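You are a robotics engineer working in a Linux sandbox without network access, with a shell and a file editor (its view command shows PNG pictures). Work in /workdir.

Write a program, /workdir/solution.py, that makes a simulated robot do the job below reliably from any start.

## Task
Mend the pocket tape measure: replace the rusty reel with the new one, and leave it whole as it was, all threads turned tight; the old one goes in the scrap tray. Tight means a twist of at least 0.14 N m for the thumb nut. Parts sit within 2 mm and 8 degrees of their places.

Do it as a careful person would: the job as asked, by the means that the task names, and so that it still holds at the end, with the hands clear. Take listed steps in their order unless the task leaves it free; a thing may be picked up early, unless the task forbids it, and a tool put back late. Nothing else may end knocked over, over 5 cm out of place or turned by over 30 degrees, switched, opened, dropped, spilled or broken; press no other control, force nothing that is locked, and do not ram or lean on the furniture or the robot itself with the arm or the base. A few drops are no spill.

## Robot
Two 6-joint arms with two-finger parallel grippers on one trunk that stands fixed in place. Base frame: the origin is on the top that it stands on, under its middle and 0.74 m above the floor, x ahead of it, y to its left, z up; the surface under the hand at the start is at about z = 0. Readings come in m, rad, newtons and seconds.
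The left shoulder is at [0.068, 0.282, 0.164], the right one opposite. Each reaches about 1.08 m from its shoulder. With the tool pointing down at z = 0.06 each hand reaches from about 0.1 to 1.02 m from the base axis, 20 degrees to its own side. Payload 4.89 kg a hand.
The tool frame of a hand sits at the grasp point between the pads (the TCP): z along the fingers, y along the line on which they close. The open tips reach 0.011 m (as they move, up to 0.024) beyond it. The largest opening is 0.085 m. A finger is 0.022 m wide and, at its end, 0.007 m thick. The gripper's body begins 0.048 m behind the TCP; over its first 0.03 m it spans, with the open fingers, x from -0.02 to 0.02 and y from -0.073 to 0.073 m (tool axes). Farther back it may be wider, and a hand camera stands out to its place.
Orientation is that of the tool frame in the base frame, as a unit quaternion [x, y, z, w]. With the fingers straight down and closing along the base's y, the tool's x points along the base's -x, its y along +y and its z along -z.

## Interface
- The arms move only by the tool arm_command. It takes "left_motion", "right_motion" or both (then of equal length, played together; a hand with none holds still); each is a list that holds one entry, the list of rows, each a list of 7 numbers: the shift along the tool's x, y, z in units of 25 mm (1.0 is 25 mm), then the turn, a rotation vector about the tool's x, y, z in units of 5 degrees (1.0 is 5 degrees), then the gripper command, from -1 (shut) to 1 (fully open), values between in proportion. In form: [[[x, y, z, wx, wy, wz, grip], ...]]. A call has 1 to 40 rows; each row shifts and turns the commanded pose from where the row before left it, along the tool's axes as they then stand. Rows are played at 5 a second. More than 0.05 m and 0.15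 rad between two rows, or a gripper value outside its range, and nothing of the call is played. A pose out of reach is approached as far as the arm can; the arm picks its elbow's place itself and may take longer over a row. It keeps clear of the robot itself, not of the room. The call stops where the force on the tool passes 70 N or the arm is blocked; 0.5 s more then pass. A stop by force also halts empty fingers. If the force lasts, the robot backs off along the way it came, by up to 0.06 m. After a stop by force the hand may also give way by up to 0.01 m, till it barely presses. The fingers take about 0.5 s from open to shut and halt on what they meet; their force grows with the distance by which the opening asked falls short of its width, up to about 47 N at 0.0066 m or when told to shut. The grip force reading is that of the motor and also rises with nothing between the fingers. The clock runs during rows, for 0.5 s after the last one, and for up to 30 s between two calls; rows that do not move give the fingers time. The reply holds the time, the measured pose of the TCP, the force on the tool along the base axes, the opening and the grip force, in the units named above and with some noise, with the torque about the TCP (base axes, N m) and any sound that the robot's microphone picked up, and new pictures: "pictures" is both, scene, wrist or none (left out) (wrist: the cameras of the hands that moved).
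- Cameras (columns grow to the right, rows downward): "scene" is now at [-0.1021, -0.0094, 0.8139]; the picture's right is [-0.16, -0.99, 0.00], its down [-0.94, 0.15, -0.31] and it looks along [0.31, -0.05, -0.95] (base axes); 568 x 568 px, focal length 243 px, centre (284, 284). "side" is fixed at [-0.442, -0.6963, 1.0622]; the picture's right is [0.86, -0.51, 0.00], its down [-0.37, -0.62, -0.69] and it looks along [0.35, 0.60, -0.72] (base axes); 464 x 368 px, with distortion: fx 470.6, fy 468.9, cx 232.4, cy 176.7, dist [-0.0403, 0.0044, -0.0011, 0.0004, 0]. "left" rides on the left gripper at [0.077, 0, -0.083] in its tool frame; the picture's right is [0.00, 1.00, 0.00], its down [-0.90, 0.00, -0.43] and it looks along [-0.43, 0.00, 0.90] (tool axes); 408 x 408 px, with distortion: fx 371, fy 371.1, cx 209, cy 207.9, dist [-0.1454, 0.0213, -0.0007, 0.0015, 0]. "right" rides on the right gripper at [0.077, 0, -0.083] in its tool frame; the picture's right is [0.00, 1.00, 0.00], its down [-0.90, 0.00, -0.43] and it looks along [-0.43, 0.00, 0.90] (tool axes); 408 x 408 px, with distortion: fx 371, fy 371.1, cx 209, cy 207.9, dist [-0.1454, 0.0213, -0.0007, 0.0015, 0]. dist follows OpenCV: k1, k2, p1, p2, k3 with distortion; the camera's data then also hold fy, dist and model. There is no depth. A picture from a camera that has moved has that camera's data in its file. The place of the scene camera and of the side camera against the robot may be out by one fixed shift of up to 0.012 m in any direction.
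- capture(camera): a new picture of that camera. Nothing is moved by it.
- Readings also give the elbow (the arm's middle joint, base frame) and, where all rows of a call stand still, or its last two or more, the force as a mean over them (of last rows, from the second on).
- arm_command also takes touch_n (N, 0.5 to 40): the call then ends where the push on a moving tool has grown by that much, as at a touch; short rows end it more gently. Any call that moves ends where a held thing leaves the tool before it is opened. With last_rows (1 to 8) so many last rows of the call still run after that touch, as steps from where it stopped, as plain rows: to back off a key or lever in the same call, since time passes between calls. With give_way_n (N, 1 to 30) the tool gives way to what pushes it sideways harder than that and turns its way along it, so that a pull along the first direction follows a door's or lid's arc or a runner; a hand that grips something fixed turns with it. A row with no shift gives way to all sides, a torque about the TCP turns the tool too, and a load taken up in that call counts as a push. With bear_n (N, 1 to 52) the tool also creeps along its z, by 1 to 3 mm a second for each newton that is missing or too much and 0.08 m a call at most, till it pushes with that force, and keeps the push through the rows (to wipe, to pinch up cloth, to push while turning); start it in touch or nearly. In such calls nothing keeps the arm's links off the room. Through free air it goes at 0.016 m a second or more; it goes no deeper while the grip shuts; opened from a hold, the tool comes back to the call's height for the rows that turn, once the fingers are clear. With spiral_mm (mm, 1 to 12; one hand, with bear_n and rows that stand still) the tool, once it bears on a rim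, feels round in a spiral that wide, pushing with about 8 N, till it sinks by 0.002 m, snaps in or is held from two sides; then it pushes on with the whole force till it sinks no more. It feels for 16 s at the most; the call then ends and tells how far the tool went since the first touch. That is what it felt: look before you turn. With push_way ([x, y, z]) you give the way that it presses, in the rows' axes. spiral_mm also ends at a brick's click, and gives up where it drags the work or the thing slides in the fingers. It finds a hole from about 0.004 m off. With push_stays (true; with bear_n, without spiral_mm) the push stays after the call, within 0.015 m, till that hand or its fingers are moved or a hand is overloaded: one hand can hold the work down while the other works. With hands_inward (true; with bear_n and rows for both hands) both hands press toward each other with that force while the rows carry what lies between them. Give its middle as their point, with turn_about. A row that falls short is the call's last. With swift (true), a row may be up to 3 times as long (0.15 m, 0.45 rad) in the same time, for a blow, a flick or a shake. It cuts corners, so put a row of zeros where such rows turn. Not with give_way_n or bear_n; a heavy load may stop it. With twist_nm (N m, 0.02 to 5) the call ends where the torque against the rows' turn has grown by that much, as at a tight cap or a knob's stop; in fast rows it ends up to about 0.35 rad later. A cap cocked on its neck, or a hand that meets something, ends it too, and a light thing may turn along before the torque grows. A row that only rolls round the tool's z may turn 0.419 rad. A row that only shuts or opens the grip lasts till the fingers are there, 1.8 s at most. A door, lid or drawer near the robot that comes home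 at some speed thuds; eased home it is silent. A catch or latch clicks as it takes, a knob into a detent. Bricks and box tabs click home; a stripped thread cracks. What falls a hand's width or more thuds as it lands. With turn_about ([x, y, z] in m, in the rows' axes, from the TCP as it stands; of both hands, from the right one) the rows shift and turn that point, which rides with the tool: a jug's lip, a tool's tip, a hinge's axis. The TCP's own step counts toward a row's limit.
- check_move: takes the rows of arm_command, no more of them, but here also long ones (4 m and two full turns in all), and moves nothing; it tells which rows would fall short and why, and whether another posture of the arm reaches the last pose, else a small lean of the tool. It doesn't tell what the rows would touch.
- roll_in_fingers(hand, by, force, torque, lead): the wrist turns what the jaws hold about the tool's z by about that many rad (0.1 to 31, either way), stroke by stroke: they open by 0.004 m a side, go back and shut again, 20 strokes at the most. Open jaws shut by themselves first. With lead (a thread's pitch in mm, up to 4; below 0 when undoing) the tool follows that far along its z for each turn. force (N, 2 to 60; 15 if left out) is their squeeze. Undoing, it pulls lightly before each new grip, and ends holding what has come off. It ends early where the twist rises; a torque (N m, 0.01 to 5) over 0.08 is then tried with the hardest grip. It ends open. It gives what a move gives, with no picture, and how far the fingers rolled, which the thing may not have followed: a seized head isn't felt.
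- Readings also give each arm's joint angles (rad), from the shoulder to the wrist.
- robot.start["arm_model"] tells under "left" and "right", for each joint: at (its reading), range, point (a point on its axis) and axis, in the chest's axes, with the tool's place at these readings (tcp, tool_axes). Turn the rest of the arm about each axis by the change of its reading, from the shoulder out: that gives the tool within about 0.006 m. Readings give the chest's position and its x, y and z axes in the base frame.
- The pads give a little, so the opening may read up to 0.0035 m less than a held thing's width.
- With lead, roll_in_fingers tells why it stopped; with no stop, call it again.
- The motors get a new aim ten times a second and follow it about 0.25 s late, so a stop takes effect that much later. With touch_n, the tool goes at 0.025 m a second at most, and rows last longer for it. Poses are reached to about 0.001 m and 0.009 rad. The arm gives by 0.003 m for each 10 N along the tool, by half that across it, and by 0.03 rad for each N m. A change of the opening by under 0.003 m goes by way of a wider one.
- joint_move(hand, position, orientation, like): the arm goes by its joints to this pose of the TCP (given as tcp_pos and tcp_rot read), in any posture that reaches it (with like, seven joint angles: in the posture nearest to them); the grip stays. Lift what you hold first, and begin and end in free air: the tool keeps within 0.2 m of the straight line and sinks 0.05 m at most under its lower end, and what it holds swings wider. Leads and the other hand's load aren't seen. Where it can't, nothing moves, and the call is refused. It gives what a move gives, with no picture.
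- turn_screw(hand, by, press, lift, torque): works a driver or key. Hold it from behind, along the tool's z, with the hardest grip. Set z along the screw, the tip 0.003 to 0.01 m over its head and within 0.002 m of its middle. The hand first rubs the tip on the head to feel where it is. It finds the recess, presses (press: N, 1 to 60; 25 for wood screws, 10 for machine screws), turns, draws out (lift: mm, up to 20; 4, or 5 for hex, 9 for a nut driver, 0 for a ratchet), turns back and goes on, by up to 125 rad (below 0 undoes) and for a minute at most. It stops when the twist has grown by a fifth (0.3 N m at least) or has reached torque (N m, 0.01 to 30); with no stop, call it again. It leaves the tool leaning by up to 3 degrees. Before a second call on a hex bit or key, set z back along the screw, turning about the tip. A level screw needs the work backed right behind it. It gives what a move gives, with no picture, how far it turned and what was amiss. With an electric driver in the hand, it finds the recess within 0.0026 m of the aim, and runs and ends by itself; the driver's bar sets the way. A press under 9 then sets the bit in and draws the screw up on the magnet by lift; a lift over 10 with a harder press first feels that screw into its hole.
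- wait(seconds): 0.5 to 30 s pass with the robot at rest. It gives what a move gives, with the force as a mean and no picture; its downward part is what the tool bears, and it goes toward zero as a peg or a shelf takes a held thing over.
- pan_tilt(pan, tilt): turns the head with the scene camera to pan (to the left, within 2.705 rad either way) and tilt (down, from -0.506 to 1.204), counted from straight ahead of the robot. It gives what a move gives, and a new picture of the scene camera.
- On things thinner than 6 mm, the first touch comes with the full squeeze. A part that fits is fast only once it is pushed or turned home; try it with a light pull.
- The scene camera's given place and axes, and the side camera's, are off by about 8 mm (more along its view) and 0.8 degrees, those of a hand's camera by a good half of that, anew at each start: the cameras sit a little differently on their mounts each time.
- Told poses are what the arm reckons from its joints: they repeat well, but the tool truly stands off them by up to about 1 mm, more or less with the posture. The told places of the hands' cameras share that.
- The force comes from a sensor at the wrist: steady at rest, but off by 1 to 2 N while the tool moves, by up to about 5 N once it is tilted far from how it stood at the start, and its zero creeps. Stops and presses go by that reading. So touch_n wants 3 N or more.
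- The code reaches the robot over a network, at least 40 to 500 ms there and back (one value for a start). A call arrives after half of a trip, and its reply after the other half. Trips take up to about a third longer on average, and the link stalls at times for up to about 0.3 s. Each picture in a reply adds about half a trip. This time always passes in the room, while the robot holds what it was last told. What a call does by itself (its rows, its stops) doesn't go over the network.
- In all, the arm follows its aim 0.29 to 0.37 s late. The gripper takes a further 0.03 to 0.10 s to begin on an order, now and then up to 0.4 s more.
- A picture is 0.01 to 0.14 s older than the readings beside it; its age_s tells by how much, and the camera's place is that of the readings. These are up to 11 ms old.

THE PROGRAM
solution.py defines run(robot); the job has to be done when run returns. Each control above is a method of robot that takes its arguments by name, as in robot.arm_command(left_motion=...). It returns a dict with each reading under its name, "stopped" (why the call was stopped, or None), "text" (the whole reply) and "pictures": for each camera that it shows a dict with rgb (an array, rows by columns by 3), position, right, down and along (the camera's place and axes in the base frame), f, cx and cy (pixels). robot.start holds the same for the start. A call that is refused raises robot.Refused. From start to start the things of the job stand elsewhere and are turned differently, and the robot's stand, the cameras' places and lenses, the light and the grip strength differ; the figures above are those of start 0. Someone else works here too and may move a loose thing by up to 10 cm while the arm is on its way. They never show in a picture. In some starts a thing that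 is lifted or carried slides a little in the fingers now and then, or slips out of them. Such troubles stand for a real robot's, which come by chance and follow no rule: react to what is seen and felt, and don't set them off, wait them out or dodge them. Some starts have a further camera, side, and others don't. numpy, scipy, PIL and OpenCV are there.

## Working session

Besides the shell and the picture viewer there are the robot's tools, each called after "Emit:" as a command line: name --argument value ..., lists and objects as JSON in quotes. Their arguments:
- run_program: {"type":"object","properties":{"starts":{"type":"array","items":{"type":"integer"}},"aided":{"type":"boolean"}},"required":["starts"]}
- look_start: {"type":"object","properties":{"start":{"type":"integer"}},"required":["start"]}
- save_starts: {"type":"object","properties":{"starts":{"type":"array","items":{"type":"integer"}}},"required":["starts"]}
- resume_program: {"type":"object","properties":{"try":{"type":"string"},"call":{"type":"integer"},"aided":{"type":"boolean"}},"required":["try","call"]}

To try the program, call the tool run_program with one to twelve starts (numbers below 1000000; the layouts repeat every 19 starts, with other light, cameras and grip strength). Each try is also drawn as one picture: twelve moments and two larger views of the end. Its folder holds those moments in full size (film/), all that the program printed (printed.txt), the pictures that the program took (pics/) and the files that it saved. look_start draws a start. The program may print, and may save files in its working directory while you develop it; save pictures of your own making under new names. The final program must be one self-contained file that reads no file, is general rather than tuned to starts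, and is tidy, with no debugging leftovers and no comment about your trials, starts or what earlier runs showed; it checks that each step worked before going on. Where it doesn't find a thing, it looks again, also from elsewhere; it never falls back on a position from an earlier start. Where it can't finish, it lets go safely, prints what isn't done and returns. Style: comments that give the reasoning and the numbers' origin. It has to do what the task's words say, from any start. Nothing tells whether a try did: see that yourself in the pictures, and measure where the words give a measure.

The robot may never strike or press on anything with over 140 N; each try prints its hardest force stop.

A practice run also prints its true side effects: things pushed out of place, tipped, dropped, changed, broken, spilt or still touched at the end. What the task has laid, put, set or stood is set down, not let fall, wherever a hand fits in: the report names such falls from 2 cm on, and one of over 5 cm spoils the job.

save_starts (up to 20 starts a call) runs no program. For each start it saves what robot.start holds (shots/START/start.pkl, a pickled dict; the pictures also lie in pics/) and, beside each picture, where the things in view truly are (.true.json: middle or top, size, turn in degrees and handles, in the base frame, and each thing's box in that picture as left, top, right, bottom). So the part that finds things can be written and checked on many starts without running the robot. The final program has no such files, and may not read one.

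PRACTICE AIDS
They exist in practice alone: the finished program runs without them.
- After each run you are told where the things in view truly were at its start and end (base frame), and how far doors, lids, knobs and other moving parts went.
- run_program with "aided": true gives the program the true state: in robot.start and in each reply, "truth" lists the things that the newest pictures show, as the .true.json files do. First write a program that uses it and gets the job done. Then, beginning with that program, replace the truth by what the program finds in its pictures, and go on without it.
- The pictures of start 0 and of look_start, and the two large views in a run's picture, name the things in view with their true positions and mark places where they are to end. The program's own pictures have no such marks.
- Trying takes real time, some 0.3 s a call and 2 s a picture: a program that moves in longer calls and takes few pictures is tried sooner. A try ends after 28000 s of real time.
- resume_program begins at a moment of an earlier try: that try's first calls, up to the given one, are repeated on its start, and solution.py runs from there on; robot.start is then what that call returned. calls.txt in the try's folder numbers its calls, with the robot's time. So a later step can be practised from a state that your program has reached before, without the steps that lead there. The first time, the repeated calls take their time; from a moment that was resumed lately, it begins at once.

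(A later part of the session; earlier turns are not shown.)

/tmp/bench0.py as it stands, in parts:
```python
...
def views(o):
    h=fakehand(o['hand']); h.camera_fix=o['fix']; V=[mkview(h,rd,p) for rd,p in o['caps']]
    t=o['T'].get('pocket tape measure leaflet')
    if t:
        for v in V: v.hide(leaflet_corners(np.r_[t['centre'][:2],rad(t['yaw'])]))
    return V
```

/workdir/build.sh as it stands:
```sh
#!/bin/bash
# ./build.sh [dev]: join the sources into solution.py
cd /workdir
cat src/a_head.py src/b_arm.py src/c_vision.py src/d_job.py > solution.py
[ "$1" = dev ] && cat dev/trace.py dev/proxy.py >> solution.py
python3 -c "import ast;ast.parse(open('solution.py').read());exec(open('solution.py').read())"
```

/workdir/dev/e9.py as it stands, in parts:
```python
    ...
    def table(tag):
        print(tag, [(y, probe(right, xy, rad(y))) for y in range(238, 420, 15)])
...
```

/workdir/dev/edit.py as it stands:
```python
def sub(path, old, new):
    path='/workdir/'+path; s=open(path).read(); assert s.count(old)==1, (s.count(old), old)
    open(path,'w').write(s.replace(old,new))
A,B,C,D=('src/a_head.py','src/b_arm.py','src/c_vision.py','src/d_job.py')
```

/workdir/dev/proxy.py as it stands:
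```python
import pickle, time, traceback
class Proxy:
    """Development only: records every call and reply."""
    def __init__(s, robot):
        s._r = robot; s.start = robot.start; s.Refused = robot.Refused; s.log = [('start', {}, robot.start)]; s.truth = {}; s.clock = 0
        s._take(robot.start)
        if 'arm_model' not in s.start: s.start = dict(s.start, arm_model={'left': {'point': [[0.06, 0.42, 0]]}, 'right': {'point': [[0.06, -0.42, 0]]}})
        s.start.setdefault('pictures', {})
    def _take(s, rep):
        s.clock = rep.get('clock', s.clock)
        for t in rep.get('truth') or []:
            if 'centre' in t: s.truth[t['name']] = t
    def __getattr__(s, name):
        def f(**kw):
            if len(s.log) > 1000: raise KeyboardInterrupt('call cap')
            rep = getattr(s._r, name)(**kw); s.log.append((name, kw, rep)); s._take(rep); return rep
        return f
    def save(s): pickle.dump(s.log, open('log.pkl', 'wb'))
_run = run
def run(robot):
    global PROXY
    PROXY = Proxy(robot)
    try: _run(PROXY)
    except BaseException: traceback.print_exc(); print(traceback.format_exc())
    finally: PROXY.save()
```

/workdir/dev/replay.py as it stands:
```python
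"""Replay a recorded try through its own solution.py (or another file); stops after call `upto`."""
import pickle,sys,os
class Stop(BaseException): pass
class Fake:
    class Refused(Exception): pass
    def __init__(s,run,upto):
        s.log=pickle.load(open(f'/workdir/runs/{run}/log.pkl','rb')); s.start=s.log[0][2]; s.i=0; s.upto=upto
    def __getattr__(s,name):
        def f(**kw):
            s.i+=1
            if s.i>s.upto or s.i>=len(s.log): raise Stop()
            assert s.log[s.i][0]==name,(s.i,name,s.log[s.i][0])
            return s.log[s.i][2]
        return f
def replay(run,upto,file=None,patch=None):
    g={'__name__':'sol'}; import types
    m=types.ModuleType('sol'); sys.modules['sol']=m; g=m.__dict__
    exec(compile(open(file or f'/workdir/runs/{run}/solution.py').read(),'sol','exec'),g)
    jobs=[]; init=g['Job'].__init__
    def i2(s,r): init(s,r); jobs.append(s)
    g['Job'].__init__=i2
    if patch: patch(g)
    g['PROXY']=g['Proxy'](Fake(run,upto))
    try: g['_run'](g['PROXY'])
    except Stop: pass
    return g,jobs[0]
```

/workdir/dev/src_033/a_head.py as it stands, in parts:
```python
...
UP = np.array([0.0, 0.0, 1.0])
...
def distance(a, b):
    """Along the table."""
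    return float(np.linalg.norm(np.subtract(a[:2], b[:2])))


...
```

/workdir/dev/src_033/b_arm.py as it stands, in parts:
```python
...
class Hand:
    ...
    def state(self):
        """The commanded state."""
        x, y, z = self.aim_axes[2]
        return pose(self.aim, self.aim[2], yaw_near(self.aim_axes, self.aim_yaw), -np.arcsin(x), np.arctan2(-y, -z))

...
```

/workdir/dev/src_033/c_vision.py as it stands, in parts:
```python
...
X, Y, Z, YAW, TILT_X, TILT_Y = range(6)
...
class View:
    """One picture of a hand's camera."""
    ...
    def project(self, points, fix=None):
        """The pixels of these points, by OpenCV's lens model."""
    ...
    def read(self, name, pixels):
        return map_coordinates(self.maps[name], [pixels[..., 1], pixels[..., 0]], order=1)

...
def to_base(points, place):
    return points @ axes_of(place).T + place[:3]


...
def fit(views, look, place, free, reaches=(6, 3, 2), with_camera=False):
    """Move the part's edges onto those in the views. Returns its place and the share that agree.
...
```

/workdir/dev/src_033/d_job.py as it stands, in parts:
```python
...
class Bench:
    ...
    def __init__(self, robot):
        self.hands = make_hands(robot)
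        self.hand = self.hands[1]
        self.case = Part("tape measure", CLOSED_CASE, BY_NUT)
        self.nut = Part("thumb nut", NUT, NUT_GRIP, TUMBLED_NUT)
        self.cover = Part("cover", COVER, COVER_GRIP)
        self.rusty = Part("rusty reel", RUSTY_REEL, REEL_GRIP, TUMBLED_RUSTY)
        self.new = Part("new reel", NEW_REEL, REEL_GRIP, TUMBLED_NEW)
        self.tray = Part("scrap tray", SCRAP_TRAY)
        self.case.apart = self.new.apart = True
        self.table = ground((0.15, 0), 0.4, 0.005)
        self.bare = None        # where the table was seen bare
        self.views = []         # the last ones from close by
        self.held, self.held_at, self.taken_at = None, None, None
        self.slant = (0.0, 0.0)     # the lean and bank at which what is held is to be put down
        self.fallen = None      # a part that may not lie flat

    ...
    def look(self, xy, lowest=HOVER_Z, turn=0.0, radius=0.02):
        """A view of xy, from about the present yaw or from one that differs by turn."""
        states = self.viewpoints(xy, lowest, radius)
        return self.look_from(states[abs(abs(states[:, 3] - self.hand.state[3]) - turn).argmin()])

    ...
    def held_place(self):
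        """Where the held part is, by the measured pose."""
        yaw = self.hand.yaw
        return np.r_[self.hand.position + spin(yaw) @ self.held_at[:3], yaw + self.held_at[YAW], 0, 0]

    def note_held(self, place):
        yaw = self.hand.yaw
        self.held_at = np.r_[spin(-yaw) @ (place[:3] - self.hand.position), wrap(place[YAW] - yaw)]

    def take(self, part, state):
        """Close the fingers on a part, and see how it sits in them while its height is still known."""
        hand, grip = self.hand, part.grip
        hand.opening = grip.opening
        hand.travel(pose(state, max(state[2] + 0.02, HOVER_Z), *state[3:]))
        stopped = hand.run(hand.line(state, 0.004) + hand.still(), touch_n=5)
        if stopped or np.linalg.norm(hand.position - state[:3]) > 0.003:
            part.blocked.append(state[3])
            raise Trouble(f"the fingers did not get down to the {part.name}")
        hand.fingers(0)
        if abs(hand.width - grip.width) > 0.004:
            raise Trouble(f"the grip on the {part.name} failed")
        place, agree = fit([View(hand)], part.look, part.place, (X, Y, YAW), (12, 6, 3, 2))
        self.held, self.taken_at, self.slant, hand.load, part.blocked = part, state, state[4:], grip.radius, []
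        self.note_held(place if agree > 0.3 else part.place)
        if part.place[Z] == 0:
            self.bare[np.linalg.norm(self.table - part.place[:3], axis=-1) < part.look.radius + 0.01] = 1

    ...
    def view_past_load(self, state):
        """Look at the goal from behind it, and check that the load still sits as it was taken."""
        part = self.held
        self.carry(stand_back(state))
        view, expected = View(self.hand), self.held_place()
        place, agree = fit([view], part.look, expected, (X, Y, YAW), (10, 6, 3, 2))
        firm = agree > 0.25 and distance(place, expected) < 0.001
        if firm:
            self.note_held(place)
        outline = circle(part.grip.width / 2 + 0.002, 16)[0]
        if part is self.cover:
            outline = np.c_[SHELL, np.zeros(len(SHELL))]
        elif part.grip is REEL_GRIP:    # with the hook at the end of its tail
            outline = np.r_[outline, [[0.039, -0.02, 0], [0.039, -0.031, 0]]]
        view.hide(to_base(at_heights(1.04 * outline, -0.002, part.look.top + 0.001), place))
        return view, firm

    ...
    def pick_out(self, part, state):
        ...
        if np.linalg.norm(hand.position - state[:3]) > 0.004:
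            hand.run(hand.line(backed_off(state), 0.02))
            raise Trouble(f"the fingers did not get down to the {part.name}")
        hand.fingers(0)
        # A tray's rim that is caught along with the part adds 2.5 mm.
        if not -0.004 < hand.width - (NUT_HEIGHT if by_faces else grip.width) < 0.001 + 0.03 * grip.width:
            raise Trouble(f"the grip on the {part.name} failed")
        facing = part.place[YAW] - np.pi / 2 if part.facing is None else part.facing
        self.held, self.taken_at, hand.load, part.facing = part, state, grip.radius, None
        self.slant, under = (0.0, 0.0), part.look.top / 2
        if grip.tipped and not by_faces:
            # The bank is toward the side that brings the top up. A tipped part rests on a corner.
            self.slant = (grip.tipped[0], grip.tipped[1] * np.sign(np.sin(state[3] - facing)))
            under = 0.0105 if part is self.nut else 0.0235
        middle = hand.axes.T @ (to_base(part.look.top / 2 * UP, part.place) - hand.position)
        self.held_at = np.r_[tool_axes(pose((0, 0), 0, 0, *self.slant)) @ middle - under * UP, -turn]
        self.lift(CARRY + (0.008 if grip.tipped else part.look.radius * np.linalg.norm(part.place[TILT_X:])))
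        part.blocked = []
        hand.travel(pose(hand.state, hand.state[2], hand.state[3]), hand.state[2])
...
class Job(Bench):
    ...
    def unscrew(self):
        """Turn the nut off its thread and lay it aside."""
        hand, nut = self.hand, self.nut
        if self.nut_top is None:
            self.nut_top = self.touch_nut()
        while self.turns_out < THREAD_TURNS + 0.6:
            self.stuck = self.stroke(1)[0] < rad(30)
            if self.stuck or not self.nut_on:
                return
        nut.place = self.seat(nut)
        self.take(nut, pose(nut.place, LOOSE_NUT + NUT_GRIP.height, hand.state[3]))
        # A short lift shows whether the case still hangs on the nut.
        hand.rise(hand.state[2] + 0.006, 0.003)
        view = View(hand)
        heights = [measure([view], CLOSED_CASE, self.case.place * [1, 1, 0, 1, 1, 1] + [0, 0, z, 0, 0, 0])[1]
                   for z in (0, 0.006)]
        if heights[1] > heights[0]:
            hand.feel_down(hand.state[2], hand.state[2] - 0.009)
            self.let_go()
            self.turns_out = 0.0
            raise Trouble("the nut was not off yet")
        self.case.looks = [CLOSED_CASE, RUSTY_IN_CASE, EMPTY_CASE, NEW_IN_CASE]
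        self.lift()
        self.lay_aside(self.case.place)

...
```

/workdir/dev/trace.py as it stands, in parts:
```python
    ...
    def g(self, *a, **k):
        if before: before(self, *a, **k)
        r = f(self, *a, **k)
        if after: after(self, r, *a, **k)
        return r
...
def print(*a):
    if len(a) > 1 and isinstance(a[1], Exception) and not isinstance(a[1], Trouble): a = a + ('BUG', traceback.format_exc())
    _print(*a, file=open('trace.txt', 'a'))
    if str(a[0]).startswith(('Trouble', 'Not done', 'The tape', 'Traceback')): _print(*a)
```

View /tmp/m.png

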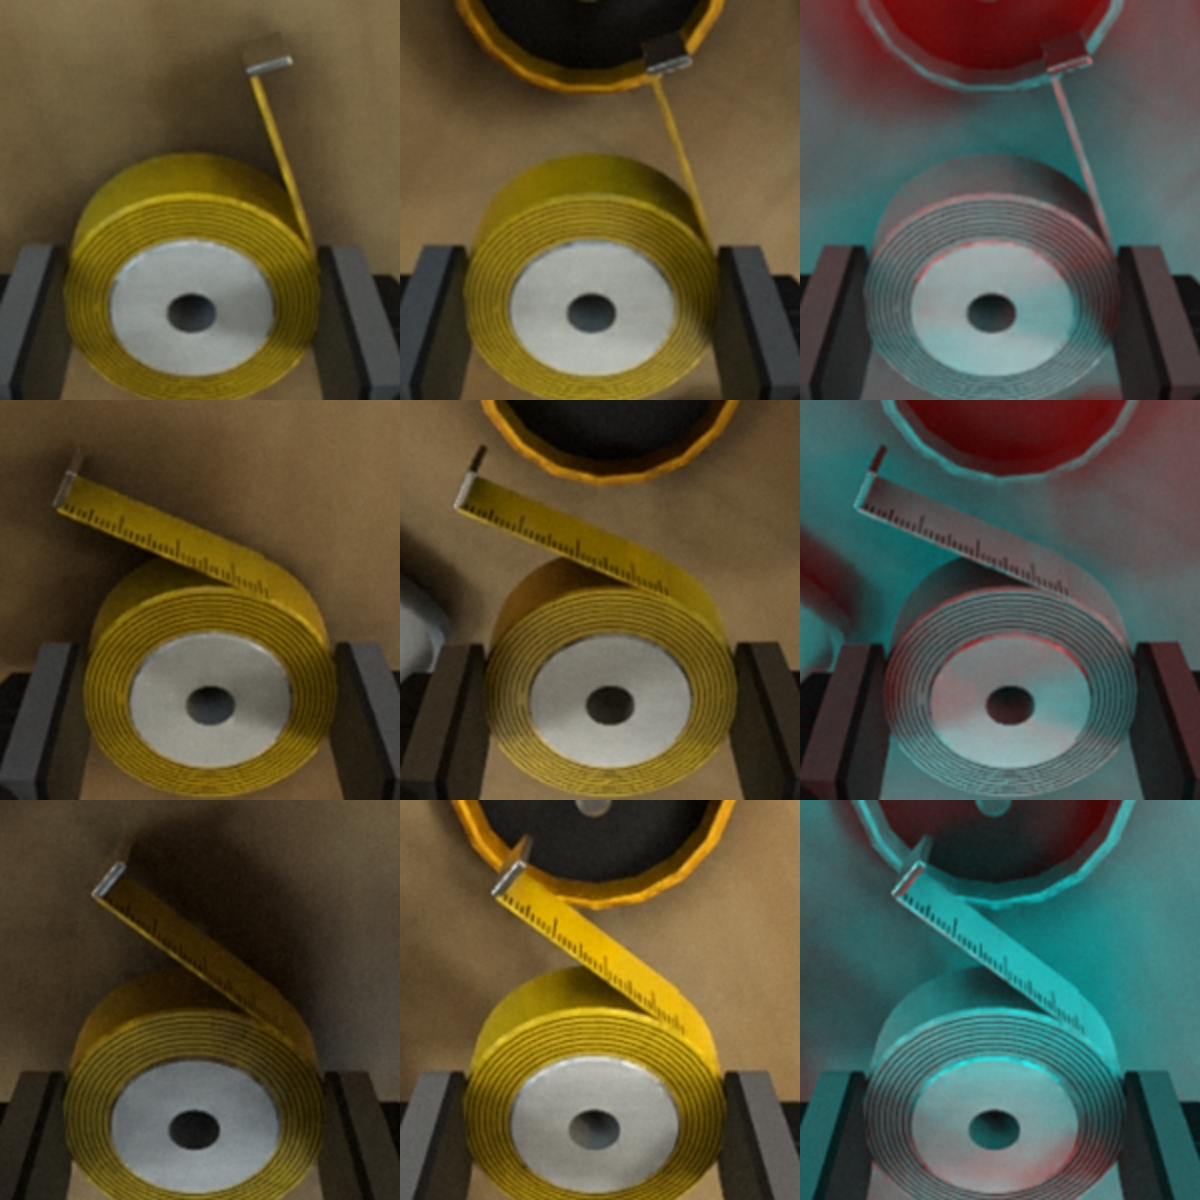

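```bash
cd /workdir; cat dev/off.py | head -40; python3 - <<'EOF'
import pickle,numpy as np
from scipy.spatial.transform import Rotation as R
np.set_printoptions(precision=2,suppress=True,linewidth=200)
for run,ids in (('033_start84',(186,189,192,205,208)),('033_start87',(268,271,273,286,289)),('033_start95',(298,301,303,316,319))):
    log=pickle.load(open(f'runs/{run}/log.pkl','rb'))
    for i in ids:
        name,p=list(log[i][2]['pictures'].items())[0]
        r=log[i-1][2]; ax=R.from_quat(r[name+'_tcp_rot']).as_matrix(); pos=np.array(r[name+'_tcp_pos'])
        cam=np.array([p[k] for k in ('right','down','along')]).T
        print(run,i,list(log[i][2].keys())[:5],'cam in tool mm',ax.T@(p['position']-pos)*1000,'rot',np.degrees(R.from_matrix(ax.T@cam).as_euler('zyx')),'tilt',np.degrees(ax[2,:2]))
EOF
```

```text
"""Offline harness: rebuild Views from logs."""
import pickle,types,sys,time,glob
src="".join(open(f"/workdir/src/{f}").read() for f in ("a_head.py","b_arm.py","c_vision.py"))
exec(src)
sys.path.insert(0,'/workdir/dev'); from mont import montage
np.set_printoptions(precision=1,suppress=True,linewidth=220)
def fakehand(name): return types.SimpleNamespace(name=name,camera_fix=np.zeros(6))
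def mkview(h,rd,pic):
    h.position=np.array(rd[h.name+'_tcp_pos']); h.axes=Rotation.from_quat(rd[h.name+'_tcp_rot']).as_matrix(); h.width=rd[h.name+'_width']
    return View(h,pic)
def captures(run):
    """(index, hand name, readings, picture, truth)"""
    rd={}; out=[]; T={}
    for i,(name,kw,rep) in enumerate(pickle.load(open(f'/workdir/runs/{run}/log.pkl','rb'))):
        rd.update(rep)
        T=dict(T,**{t['name']:t for t in rep.get('truth') or [] if 'centre' in t})
        if name=='capture' and kw['camera'] in('left','right'): out.append((i,kw['camera'],dict(rd),rep['pictures'][kw['camera']],T))
    return out
def tplace(T,name):
    t=T[name]; y=rad(t['yaw']); off={'reel':[.0078,-.0031],'nut':[0,0],'case':[.0013,0],'cover':[.0013,0]}.get(name.split()[-1],[0,0])
    return np.r_[np.array(t['centre'][:2])-spin(y)[:2,:2]@off,t['foot_top_z'][0],y,0,0]
def fm(p): return '(%.1f %.1f %.1f y%.1f t%.1f %.1f)'%(*(p[:3]*1000),*np.degrees([wrap(p[3]),p[4],p[5]]))
def draw(v,look,place,k=3,half=90):
    im=cv2.resize(v.picture['rgb'][...,::-1],None,fx=k,fy=k,interpolation=cv2.INTER_CUBIC)
    pts,found,ac,w=match_edges(v,look,place,v.hand.camera_fix,2); u=v.project(to_base(pts,place))
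    for a,b,ww in zip(u,found,w):
        ok=np.linalg.norm(a-b)<.9 and ww>.3
        cv2.circle(im,tuple(((a+.5)*k).astype(int).tolist()),1,(0,255,0) if ok else (0,0,255),-1)
    c=(np.clip(v.project(place[:3]+look.top*UP),half,408-half)*k).astype(int)
    return im[c[1]-half*k:c[1]+half*k,c[0]-half*k:c[0]+half*k].copy()
033_start84 186 ['stopped', 'text', 'taken', 'pictures'] cam in tool mm [ 77.41  -0.2  -83.42] rot [ 90.12 -25.37   0.03] tilt [-0.09 -0.07]
033_start84 189 ['stopped', 'text', 'taken', 'pictures'] cam in tool mm [ 77.57   0.58 -83.75] rot [ 90.06 -25.46  -0.04] tilt [0.11 0.2 ]
033_start84 192 ['stopped', 'text', 'taken', 'pictures'] cam in tool mm [ 77.59  -0.09 -83.41] rot [ 90.   -25.46  -0.13] tilt [ 0.14 -0.21]
033_start84 205 ['stopped', 'text', 'taken', 'pictures'] cam in tool mm [ 77.47  -0.17 -82.89] rot [ 90.05 -25.48  -0.11] tilt [0.23 0.4 ]
033_start84 208 ['stopped', 'text', 'taken', 'pictures'] cam in tool mm [ 77.54   0.1  -83.12] rot [ 90.03 -25.48  -0.1 ] tilt [-0.09  0.31]
033_start87 268 ['stopped', 'text', 'taken', 'pictures'] cam in tool mm [ 77.24   0.6  -83.62] rot [ 89.98 -25.5   -0.04] tilt [-0.16 -0.01]
033_start87 271 ['stopped', 'text', 'taken', 'pictures'] cam in tool mm [ 76.49   0.25 -83.45] rot [ 90.11 -25.61   0.01] tilt [-0.11 -0.03]
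033_start87 273 ['stopped', 'text', 'taken', 'pictures'] cam in tool mm [ 76.42  -0.11 -83.42] rot [ 90.   -25.46  -0.06] tilt [ 0.06 -0.22]
033_start87 286 ['stopped', 'text', 'taken', 'pictures'] cam in tool mm [ 76.77   0.23 -83.23] rot [ 89.93 -25.59   0.02] tilt [0.05 0.25]
033_start87 289 ['stopped', 'text', 'taken', 'pictures'] cam in tool mm [ 76.18  -0.36 -83.05] rot [ 89.96 -25.59  -0.13] tilt [0.11 0.03]
033_start95 298 ['stopped', 'text', 'taken', 'pictures'] cam in tool mm [ 76.68  -0.31 -82.7 ] rot [ 90.08 -25.49  -0.03] tilt [ 0.08 -0.08]
033_start95 301 ['stopped', 'text', 'taken', 'pictures'] cam in tool mm [ 77.39  -0.3  -82.6 ] rot [ 89.99 -25.48   0.09] tilt [0.07 0.32]
033_start95 303 ['stopped', 'text', 'taken', 'pictures'] cam in tool mm [ 76.75   0.02 -82.43] rot [ 89.99 -25.55  -0.04] tilt [-0.24  0.08]
033_start95 316 ['stopped', 'text', 'taken', 'pictures'] cam in tool mm [ 76.72  -0.24 -82.64] rot [ 90.   -25.49  -0.09] tilt [-0.25 -0.05]
033_start95 319 ['stopped', 'text', 'taken', 'pictures'] cam in tool mm [ 76.98   0.06 -82.68] rot [ 90.09 -25.53  -0.03] tilt [0.31 0.14]
```

```bash
cd /workdir; python3 - <<'EOF'
import pickle,numpy as np
from scipy.spatial.transform import Rotation as R
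np.set_printoptions(precision=2,suppress=True,linewidth=200)
log=pickle.load(open('runs/033_start87/log.pkl','rb'))
n=0
for i,(name,kw,r) in enumerate(log):
    if name=='wait' and log[i-1][0]=='wait' and n<8:
        n+=1
        print(i,(np.array(r['right_tcp_pos'])-log[i-1][2]['right_tcp_pos'])*1000,np.degrees((R.from_quat(r['right_tcp_rot'])*R.from_quat(log[i-1][2]['right_tcp_rot']).inv()).as_rotvec()))
# parked hand
P=np.array([r['left_tcp_pos'] for n,k,r in log[100:190] if 'left_tcp_pos' in r]); print('parked sd',P.std(0)*1000)
Q=R.from_quat([r['left_tcp_rot'] for n,k,r in log[100:190] if 'left_tcp_pos' in r]); print(np.degrees((Q*Q[0].inv()).as_rotvec()).std(0))
print(log[271][2]['text']); print({k:v for k,v in log[271][2]['pictures']['right'].items() if k!='rgb'}); print(log[271][2]['taken'])
D=[];prev=[]
for i,(name,kw,rep) in enumerate(log):
    if name=='capture':
        h,p=list(rep['pictures'].items())[0]; r=log[i-1][2]
        if h+'_tcp_rot' not in r: continue
        ax=R.from_quat(r[h+'_tcp_rot']).as_matrix(); pos=np.array(r[h+'_tcp_pos'])
        cam=np.array([p[k] for k in ('right','down','along')]).T
        if h=='right': D.append(np.r_[ax.T@(p['position']-pos)*1000,np.degrees(R.from_matrix(ax.T@cam).as_euler('zyx'))])
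D=np.array(D); print(D.mean(0),D.std(0),len(D))
EOF
```

```text
432 [0. 0. 0.] [0. 0. 0.]
433 [0. 0. 0.] [0. 0. 0.]
449 [0. 0. 0.] [0. 0. 0.]
450 [0. 0. 0.] [0. 0. 0.]
475 [0. 0. 0.] [0. 0. 0.]
476 [0. 0. 0.] [0. 0. 0.]
501 [ 0.  -0.2  0. ] [0. 0. 0.]
502 [ 0.  -0.1  0. ] [0. 0. 0.]
parked sd [0.02 0.02 0.03]
[0. 0. 0.]
taken
{'position': array([0.22, 0.14, 0.16]), 'right': array([ 0.53, -0.85,  0.  ]), 'down': array([-0.77, -0.48,  0.43]), 'along': array([-0.37, -0.23, -0.9 ]), 'f': 371.0, 'cx': 209.0, 'cy': 207.9, 'fy': 371.1, 'dist': array([-0.15,  0.02, -0.  ,  0.  ,  0.  ]), 'model': 'radial', 'age_s': 0.046}

[ 76.83  -0.04 -83.33  89.99 -25.5   -0.02] [0.42 0.34 0.22 0.05 0.08 0.07] 69
```

```bash
cd /workdir; nproc; cat > /tmp/px.py <<'EOF'
import sys; sys.path.insert(0,'/workdir/dev')
import numpy as np, io, contextlib, os, tempfile
from replay import replay
run=sys.argv[1]; out=[]
os.chdir(tempfile.mkdtemp())
def patch(g):
    B=g['Bench']; fit=g['fit']; last={}
    def f(views,look,place,*a,**k):
        r=fit(views,look,place,*a,**k); last['v']=(views[0],look,place,r); return r
    g['fit']=f
    def px():
        v,look,p0,(p,ag)=last['v']; return v.project(g['to_base'](look.top*g['UP'],p)),ag,g['distance'](p,p0)
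    take=B.take
    def t(s,part,state):
        take(s,part,state); last['take']=px()
    B.take=t
    po=B.pick_out
    def p(s,*a): last['take']=None; return po(s,*a)
    B.pick_out=p
    vp=B.view_past_load
    def w(s,state):
        r=vp(s,state)
        if last.get('take'):
            a=px(); out.append('%s %-12s firm %-5s d %.1f mm  px %.1f  ag %.2f %.2f #%d'%(run,s.held.name,r[1],a[2]*1000,np.linalg.norm(a[0]-last['take'][0]),last['take'][1],a[1],len(g['PROXY'].log)-1))
        return r
    B.view_past_load=w
with contextlib.redirect_stdout(io.StringIO()):
    try: replay(run,360,patch=patch)
    except BaseException as e: out.append('ERR %r'%e)
print('\n'.join(out))
EOF
time (ls runs | grep -E '^033' | OMP_NUM_THREADS=1 OPENBLAS_NUM_THREADS=1 timeout 560 xargs -P $(nproc) -n1 python3 /tmp/px.py > /tmp/px.txt); sort -k1,1 /tmp/px.txt | awk '{print}' | sed 's/033_start//' | sort -t'x' -k2 -n | tail -110
```

```text
2
114 tape measure firm True  d 0.6 mm  px 0.0  ag 0.96 1.00 #32
76 rusty reel   firm True  d 0.4 mm  px 0.0  ag 0.96 0.96 #236
86 cover        firm True  d 0.3 mm  px 0.0  ag 0.99 0.94 #125
88 cover        firm True  d 0.1 mm  px 0.0  ag 0.99 1.00 #124
88 cover        firm True  d 0.4 mm  px 0.0  ag 1.00 0.93 #178
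89 thumb nut    firm True  d 0.4 mm  px 0.0  ag 0.93 0.91 #323
90 cover        firm True  d 0.4 mm  px 0.0  ag 0.99 0.93 #229
91 cover        firm True  d 0.1 mm  px 0.0  ag 1.00 1.00 #125
91 cover        firm True  d 0.4 mm  px 0.0  ag 1.00 0.99 #177
91 rusty reel   firm True  d 0.3 mm  px 0.0  ag 0.91 0.97 #143
114 rusty reel   firm True  d 0.4 mm  px 0.1  ag 0.83 0.96 #235
114 thumb nut    firm True  d 0.4 mm  px 0.1  ag 1.00 0.93 #298
76 cover        firm True  d 0.2 mm  px 0.1  ag 0.99 1.00 #301
84 cover        firm True  d 0.3 mm  px 0.1  ag 0.98 0.94 #224
84 new reel     firm False d 1.1 mm  px 0.1  ag 0.66 0.72 #189
84 new reel     firm True  d 0.4 mm  px 0.1  ag 0.66 0.57 #192
84 new reel     firm True  d 0.6 mm  px 0.1  ag 0.68 0.70 #175
85 new reel     firm True  d 0.9 mm  px 0.1  ag 0.85 0.82 #162
85 rusty reel   firm True  d 0.4 mm  px 0.1  ag 0.92 0.88 #143
86 cover        firm True  d 0.1 mm  px 0.1  ag 1.00 1.00 #177
87 cover        firm True  d 0.1 mm  px 0.1  ag 0.97 0.91 #307
87 tape measure firm True  d 0.3 mm  px 0.1  ag 1.00 0.97 #32
89 cover        firm True  d 0.1 mm  px 0.1  ag 0.98 0.95 #253
89 cover        firm True  d 0.7 mm  px 0.1  ag 0.99 0.99 #305
89 tape measure firm True  d 0.4 mm  px 0.1  ag 0.99 0.97 #49
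90 new reel     firm True  d 0.5 mm  px 0.1  ag 0.74 0.65 #213
91 new reel     firm True  d 0.7 mm  px 0.1  ag 0.69 0.73 #161
91 tape measure firm True  d 0.1 mm  px 0.1  ag 0.95 0.95 #193
92 cover        firm True  d 0.4 mm  px 0.1  ag 0.99 0.99 #200
92 new reel     firm True  d 0.9 mm  px 0.1  ag 0.80 0.75 #265
92 tape measure firm True  d 0.2 mm  px 0.1  ag 0.99 0.96 #32
95 cover        firm True  d 0.4 mm  px 0.1  ag 1.00 1.00 #336
95 tape measure firm True  d 0.5 mm  px 0.1  ag 0.90 0.88 #59
114 cover        firm True  d 0.3 mm  px 0.2  ag 0.99 0.93 #217
114 cover        firm True  d 0.4 mm  px 0.2  ag 0.99 0.98 #280
114 new reel     firm True  d 0.7 mm  px 0.2  ag 0.67 0.71 #258
76 cover        firm True  d 0.4 mm  px 0.2  ag 0.98 1.00 #218
76 new reel     firm True  d 0.2 mm  px 0.2  ag 0.72 0.70 #260
76 tape measure firm True  d 0.9 mm  px 0.2  ag 1.00 1.00 #32
76 thumb nut    firm True  d 0.5 mm  px 0.2  ag 0.94 0.81 #319
84 new reel     firm True  d 0.4 mm  px 0.2  ag 0.77 0.73 #208
84 thumb nut    firm True  d 0.3 mm  px 0.2  ag 0.82 0.98 #111
84 thumb nut    firm True  d 0.5 mm  px 0.2  ag 0.82 0.72 #240
85 cover        firm True  d 0.3 mm  px 0.2  ag 0.99 0.98 #125
85 cover        firm True  d 0.3 mm  px 0.2  ag 1.00 1.00 #178
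87 cover        firm True  d 0.6 mm  px 0.2  ag 0.98 0.99 #187
88 new reel     firm True  d 0.7 mm  px 0.2  ag 0.62 0.73 #162
88 rusty reel   firm True  d 0.0 mm  px 0.2  ag 0.95 1.00 #142
88 thumb nut    firm True  d 0.2 mm  px 0.2  ag 0.59 0.80 #110
88 thumb nut    firm True  d 0.4 mm  px 0.2  ag 0.70 0.71 #194
89 new reel     firm True  d 0.8 mm  px 0.2  ag 0.77 0.65 #289
89 rusty reel   firm True  d 0.1 mm  px 0.2  ag 0.94 1.00 #271
90 new reel     firm False d 1.1 mm  px 0.2  ag 0.76 0.63 #195
90 new reel     firm True  d 0.7 mm  px 0.2  ag 0.76 0.76 #197
92 cover        firm True  d 0.4 mm  px 0.2  ag 0.95 0.97 #283
92 thumb nut    firm True  d 0.2 mm  px 0.2  ag 0.72 0.62 #301
95 new reel     firm True  d 0.5 mm  px 0.2  ag 0.62 0.84 #303
84 rusty reel   firm True  d 0.7 mm  px 0.3  ag 0.94 0.93 #143
85 thumb nut    firm True  d 0.7 mm  px 0.3  ag 0.84 0.77 #216
86 new reel     firm True  d 0.8 mm  px 0.3  ag 0.77 0.78 #161
87 new reel     firm False d 1.1 mm  px 0.3  ag 0.70 0.77 #271
87 new reel     firm True  d 0.5 mm  px 0.3  ag 0.69 0.73 #289
87 rusty reel   firm True  d 0.4 mm  px 0.3  ag 0.98 1.00 #222
91 thumb nut    firm True  d 0.3 mm  px 0.3  ag 1.00 0.89 #211
95 rusty reel   firm True  d 0.0 mm  px 0.3  ag 0.85 0.96 #247
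84 cover        firm True  d 0.5 mm  px 0.4  ag 0.98 0.90 #125
86 rusty reel   firm True  d 0.7 mm  px 0.4  ag 0.83 0.85 #143
86 thumb nut    firm True  d 0.1 mm  px 0.4  ag 0.68 0.86 #111
87 thumb nut    firm True  d 0.5 mm  px 0.4  ag 0.82 0.95 #173
90 cover        firm True  d 0.4 mm  px 0.4  ag 0.96 0.88 #125
90 thumb nut    firm True  d 0.7 mm  px 0.4  ag 0.72 0.60 #245
92 rusty reel   firm True  d 0.3 mm  px 0.4  ag 0.94 1.00 #235
95 thumb nut    firm True  d 0.4 mm  px 0.4  ag 0.54 0.57 #354
114 thumb nut    firm True  d 0.3 mm  px 0.5  ag 0.60 0.53 #203
86 thumb nut    firm True  d 0.7 mm  px 0.5  ag 0.62 0.52 #193
87 new reel     firm False d 1.0 mm  px 0.5  ag 0.70 0.73 #273
95 new reel     firm True  d 0.7 mm  px 0.5  ag 0.59 0.72 #282
76 thumb nut    firm True  d 0.5 mm  px 0.6  ag 0.48 0.48 #204
85 thumb nut    firm True  d 0.7 mm  px 0.6  ag 0.95 0.81 #111
87 thumb nut    firm True  d 0.2 mm  px 0.6  ag 0.71 0.56 #323
89 thumb nut    firm True  d 0.7 mm  px 0.6  ag 0.86 0.62 #239
92 thumb nut    firm True  d 0.6 mm  px 0.6  ag 0.80 0.70 #186
87 new reel     firm False d 1.7 mm  px 0.7  ag 0.51 0.63 #257
95 new reel     firm False d 1.1 mm  px 0.7  ag 0.62 0.76 #301
91 thumb nut    firm True  d 0.6 mm  px 1.0  ag 0.80 0.58 #111
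95 cover        firm True  d 0.1 mm  px 1.0  ag 0.99 0.49 #229
95 thumb nut    firm True  d 0.9 mm  px 1.0  ag 0.65 0.35 #214
95 new reel     firm True  d 0.7 mm  px 1.1  ag 0.55 0.85 #319
90 thumb nut    firm False d 1.1 mm  px 2.2  ag 1.00 0.95 #111
76 cover        firm False d 2.5 mm  px 3.6  ag 0.98 0.40 #287
90 rusty reel   firm False d 1.9 mm  px 4.8  ag 0.92 0.82 #177
real	4m38.968s
user	8m11.131s
sys	0m4.283s
```

```bash
cd /workdir; cat > /tmp/e3.py <<'EOF'
exec(open('/workdir/dev/edit.py').read())
sub(D,'''        self.held, self.held_at, self.taken_at = None, None, None
''','''        self.held = None
        self.held_at = None     # its place against the TCP, in axes that turn with the hand's yaw
        self.held_pixel = None  # where the hand's camera shows its top
        self.taken_at = None    # the hand's state as it took it
''')
sub(D,'''        place, agree = fit([View(hand)], part.look, part.place, (X, Y, YAW), (12, 6, 3, 2))
        self.held, self.taken_at, self.slant, hand.load, part.blocked = part, state, state[4:], grip.radius, []
        self.note_held(place if agree > 0.3 else part.place)
''','''        view = View(hand)
        place, agree = fit([view], part.look, part.place, (X, Y, YAW), (12, 6, 3, 2))
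        place = place if agree > 0.3 else part.place
        self.held, self.taken_at, self.slant, hand.load, part.blocked = part, state, state[4:], grip.radius, []
        self.held_pixel = view.project(to_base(part.look.top * UP, place))
        self.note_held(place)
''')
sub(D,'''        view, expected = View(self.hand), self.held_place()
        place, agree = fit([view], part.look, expected, (X, Y, YAW), (10, 6, 3, 2))
        firm = agree > 0.25 and distance(place, expected) < 0.001
''','''        view = View(self.hand)
        place, agree = fit([view], part.look, self.held_place(), (X, Y, YAW), (10, 6, 3, 2))
        # The camera rides with the load, whatever play the joints have. 2 pixels are about 0.7 mm there.
        firm = agree > 0.25 and distance(view.project(to_base(part.look.top * UP, place)), self.held_pixel) < 2
''')
sub(D,'''        self.held, self.taken_at, hand.load, part.facing = part, state, grip.radius, None
''','''        self.held, self.taken_at, hand.load, part.facing = part, state, grip.radius, None
        self.held_pixel = np.full(2, np.inf)    # what is held askew is not measured again
''')
sub(A,'''    """Along the table."""''','''    """Along the table, or in a picture."""''')
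EOF
python3 /tmp/e3.py; ./build.sh dev; for s in 76 90 85; do echo "== $s"; grep -v -E "see |strokes|wrench" runs/033_start$s/trace.txt | cut -c1-170; done
```

```text
== 76
[22 #11] leaflet (287.8 -8.6 0.0 y-100.5) ['', '', '']
[41 #23] calib right 0.029 [-4.3 -4.6  1.9  9.   1.5  1.3] 0.98
[52 #29] take tape measure w19.2  (0.6 0.5 -53.2 y-119.5) 1.00 
[64 #32] held True (-0.1 0.1 -53.2 y-119.5) 1.00 fit 
[71 #35] let go tape measure (-101.2 215.1 -0.1 y-179.6) F [0.2 0.1 0.3] case 1.00 
[96 #49] calib right 0.096 [-3.7 -5.8  1.7  3.1 -0.9  6.8] 0.99
[99 #51] use left
[141 #67] calib left 0.096 [-2.1 -2.  -1.   1.   5.1  3.7] 0.96
[154 #74] nut top 60.1
[172 #85] stance left toward -8 bank -50 room 19
[186 #93] stance left toward -8 bank -50 room 19
[222 #105] pinned [ 0.9  2.  -2.5] [-4.3 -2.8 27.8] turner [2.1 2.5 0.3]
[421 #199] take thumb nut w18.5  (0.6 -0.1 -28.6 y169.5) 0.48 
[427 #204] held True (1.0 -0.4 -28.6 y169.5) 0.48 fit 
[436 #207] let go thumb nut (-145.7 124.9 -3.2 y49.6) F [ 0.4 -0.5 -0.1] case 0.33 
[451 #215] take cover w57.1  (-0.3 0.1 -24.0 y-129.2) 0.98 
[466 #218] held True (0.1 0.1 -24.0 y-129.2) 1.00 fit 
[474 #221] let go cover (304.9 334.8 0.2 y50.8) F [ 0.3 -0.6 -0.2] case 0.96 
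[491 #227] tray (-4.6 -215.3 0.0 y0.0) 
[512 #233] take rusty reel w45.1  (1.5 -0.1 -34.9 y51.3) 0.96 
[523 #236] held True (1.2 0.1 -34.9 y51.3) 0.96 fit 
[531 #239] let go rusty reel (-4.2 -215.1 4.4 y66.6) F [ 0.2 -0.5  0.4] case 0.86 
[547 #248] use right
[579 #257] take new reel w45.1  (0.1 -0.6 -34.5 y-145.0) 0.72 
[584 #260] held True (0.1 -0.3 -34.5 y-144.5) 0.70 fit 
[594 #263] seated after 2 calls, gap -0.1
[594 #263] let go new reel (-100.7 210.4 2.9 y47.7) F [-0.1  0.8  1. ] case 0.86 
[606 #269] MISS cover COVER (304.9 334.8 0.2 y50.8) 1.00 
[612 #273] use left
[659 #282] take cover w57.1 lean15 (-5.8 0.1 -25.3 y8.9) 0.98 
[689 #287] held False (-5.8 0.1 -25.3 y8.9) 0.40 fit 
[696 #290] let go cover (80.4 -100.1 3.5 y84.0) F [ 0.8 -0.7 -0.3] case 0.84 
[710 #298] take cover w57.1  (-0.4 0.1 -25.1 y50.8) 0.99 
[719 #301] held True (-0.5 -0.0 -25.1 y50.6) 1.00 fit 
[737 #305] seated after 3 calls, gap -0.1
[737 #305] let go cover (-98.9 210.2 10.9 y47.8) F [ 0.  -0.5  2.9] case 0.93 
[752 #316] take thumb nut w19.7  (0.1 -0.1 -28.2 y1.0) 0.94 
[757 #319] held True (-0.4 -0.2 -28.2 y5.1) 0.81 fit 
[763 #322] seated after 2 calls, gap 0.5
[763 #322] let go thumb nut (-98.3 209.9 31.5 y5.2) F [ 0.1 -0.5  0.2] case 0.92 
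[933 #403] nut top 60.2
[933 #403] make safe [-99.8 208.9  75.5] [ 0.7 -0.7 -0.2] w0.0 None
[936 #406] stance left toward -8 bank -50 room 21
[949 #414] stance left toward -8 bank -50 room 21
[987 #426] pinned [ 0.9  1.7 -2.2] [-5.  -3.1 27.3] turner [3.3 1.4 1.7]
[1093 #496] rel ?
[1100 #500] take tape measure w18.5  (-0.1 0.3 -53.5 y-134.6) 0.98 
[1114 #504] let go tape measure (111.9 13.0 0.3 y-124.4) F [ 0.8 -1.   0.8] case 0.98 
[1118 #508] rel ?
The tape measure is mended.
== 90
[19 #11] leaflet (423.3 41.9 0.0 y-93.0) ['', '', '']
[41 #23] calib right 0.096 [-0.6 -0.4  2.6 -1.5  7.9 -4.8] 0.98
[51 #30] nut top 59.9
[193 #106] take thumb nut w18.4  (0.9 0.4 -28.7 y-87.4) 1.00 
[197 #111] held False (0.9 0.4 -28.7 y-87.4) 0.95 fit 
[204 #114] let go thumb nut (259.8 230.6 -1.9 y-57.3) F [ 0.2  0.4 -0.9] case 0.09 
[219 #122] take cover w57.2  (-0.6 -0.4 -24.1 y49.9) 0.96 
[222 #125] held True (-0.6 -0.1 -24.1 y49.7) 0.88 fit 
[229 #128] let go cover (124.6 79.3 0.1 y-55.4) F [ 0.6  0.6 -0.3] case 0.97 
[236 #134] tray (142.8 -166.2 0.0 y0.0) 
[246 #140] take rusty reel w44.5  (0.9 -0.1 -34.6 y52.1) 0.90 
Trouble: the rusty reel slipped out
[249 #141] make safe [226.  136.9  75.2] [-0.9 -0.8 -1.2] w0.0 stopped in row 7 (right hand): the held thing left the tool; the commanded pose is now the measured one
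[265 #150] round rusty reel RUSTY_REEL (226.3 137.8 2.1 y-61.4) tilt 1 0.43 true None None None
[265 #150] askew way (array([226.2, 137.4,  35.9]), array([248.6,   0.7,  -0.2])) free 0.65
[286 #157] held True (0.7 0.0 -34.7 y50.0) 0.93 fit 
[293 #160] let go rusty reel (200.5 289.6 -0.1 y-55.0) F [-0.3 -0.4 -0.6] case 0.64 
[300 #166] tray (142.8 -166.2 0.0 y0.0) 
[312 #174] take rusty reel w43.9  (0.5 0.1 -34.6 y50.9) 0.92 
[319 #177] held False (0.5 0.1 -34.6 y50.9) 0.82 fit 
[325 #180] let go rusty reel (143.2 -165.5 6.6 y-54.2) F [-1.   0.  -0.1] case 0.90 
[342 #192] take new reel w44.8  (1.1 -0.6 -33.8 y49.9) 0.76 
[348 #195] held False (1.1 -0.6 -33.8 y49.9) 0.63 fit 
Trouble: the new reel slid in the fingers
[348 #195] make safe [247.6 184.1  74.2] [ 0.5 -0.6 -1.9] w44.8 None
[351 #197] held True (0.7 -0.0 -33.8 y49.9) 0.76 fit 
[357 #200] let go new reel (216.3 4.9 0.4 y-70.3) F [ 0.5  0.4 -1.5] case 0.90 
[371 #210] take new reel w44.8  (0.4 0.1 -34.8 y49.0) 0.74 
[376 #213] held True (0.9 -0.1 -34.8 y48.5) 0.65 fit 
[385 #216] seated after 2 calls, gap -0.3
[385 #216] let go new reel (226.9 137.4 2.7 y-64.0) F [-0.1  0.6 -0.5] case 0.83 
[399 #226] take cover w57.2  (0.7 0.2 -24.2 y50.1) 0.99 
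[404 #229] held True (0.6 -0.2 -24.2 y50.1) 0.93 fit 
[412 #232] seated after 2 calls, gap 0.0
[412 #232] let go cover (226.9 138.3 11.0 y-64.0) F [-1.1  0.3 -0.5] case 1.00 
[424 #242] take thumb nut w19.6  (-0.7 0.1 -28.6 y119.8) 0.72 
[428 #245] held True (-0.1 -0.1 -28.6 y119.8) 0.60 fit 
[433 #248] seated after 2 calls, gap 0.4
[433 #248] let go thumb nut (227.5 138.5 31.4 y-0.0) F [-0.4  0.  -0.1] case 1.00 
[582 #328] nut top 59.8
[582 #328] make safe [233.4 145.9  75.2] [ 0.1 -0.4 -2.3] w0.0 None
[584 #331] stance left toward -90 bank 50 room 27
[584 #331] use left
[624 #346] calib left 0.096 [-1.7  2.1  7.   0.3  1.9 -8.7] 0.99
[626 #348] stance left toward -90 bank 50 room 27
[661 #360] pinned [ 0.5  0.3 -2.5] [-1.1  1.7 29.1] turner [ 1.2 -0.1 -0.7]
[804 #479] rel ?
[816 #488] rel ?
The tape measure is mended.
== 85
[20 #11] leaflet (429.4 5.5 0.0 y-93.0) ['', '', '']
[42 #23] calib right 0.096 [-0.7  0.4 -0.4 -2.  -8.3  2.5] 0.99
[52 #30] nut top 60.3
[190 #106] take thumb nut w18.4  (-0.0 0.5 -28.2 y-112.4) 0.95 
[196 #111] held True (-0.4 -0.1 -28.2 y-112.3) 0.81 fit 
[203 #114] let go thumb nut (125.3 79.2 -0.6 y-82.1) F [0.7 0.2 0.1] case 0.47 
[217 #122] take cover w57.2  (-0.1 -0.4 -24.4 y50.3) 0.99 
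[222 #125] held True (0.1 -0.5 -24.4 y50.5) 0.98 fit 
[228 #128] let go cover (34.8 -130.1 0.2 y-84.4) F [ 0.1 -0.1  0.4] case 1.00 
[236 #134] tray (178.7 -173.4 0.0 y0.0) 
[245 #140] take rusty reel w44.8  (0.1 -0.3 -33.8 y50.9) 0.92 
[250 #143] held True (0.5 -0.2 -33.8 y51.2) 0.88 fit 
[256 #146] let go rusty reel (178.8 -173.4 4.4 y-84.0) F [0.7 0.3 0.2] case 0.76 
[273 #159] take new reel w44.8  (0.6 -0.9 -33.2 y50.7) 0.85 
[278 #162] held True (0.2 -0.1 -33.2 y50.3) 0.82 fit 
[288 #165] seated after 2 calls, gap -0.0
[288 #165] let go new reel (184.9 -0.9 3.0 y-82.1) F [-0.2  0.8 -0.1] case 0.69 
[301 #175] take cover w57.2  (-0.3 -0.6 -24.2 y50.0) 1.00 
[307 #178] held True (-0.4 -0.3 -24.2 y50.0) 1.00 fit 
[316 #181] seated after 2 calls, gap -0.2
[316 #181] let go cover (185.5 -0.3 10.8 y-82.1) F [-0.2  0.5 -0.2] case 0.93 
[328 #191] take thumb nut w18.4  (0.3 -0.1 -28.2 y104.8) 0.44 
Trouble: the right hand lost its load at [0.2 0. ]
[333 #193] make safe [199.1  47.7  68.1] [-0.3  0.8  0.1] w0.0 None
[352 #205] round thumb nut FALLEN_NUT (200.3 48.2 -1.1 y0.0) tilt 1 0.80 true None None None
[364 #213] take thumb nut w19.2  (-0.4 -0.4 -28.6 y-105.1) 0.84 
[368 #216] held True (0.3 -0.2 -28.6 y-105.1) 0.77 fit 
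[373 #219] seated after 2 calls, gap 0.5
[373 #219] let go thumb nut (186.2 -1.1 31.5 y-0.2) F [0.6 0.2 0.8] case 0.95 
[522 #299] nut top 60.3
[522 #299] make safe [190.5   0.1  75.7] [-0.5  0.4  0. ] w0.0 None
[524 #302] stance right toward 60 bank 50 room 32
[539 #310] stance right toward 60 bank 50 room 31
[568 #321] pinned [ 2.2  0.3 -3.8] [-3.9  0.2 29.7] turner [ 2.6 -0.1  0.4]
[677 #413] rel ?
[690 #422] rel ?
The tape measure is mended.
```

```bash
cd /workdir; ./build.sh; awk 'length>120{print FILENAME": "FNR}' solution.py; grep -n -E "open\(|pickle|truth|PROXY|imwrite" solution.py; wc -l solution.py; cp -r src dev/src_034; cp solution.py dev/solution_034_clean.py
```

```text
2052 solution.py
```

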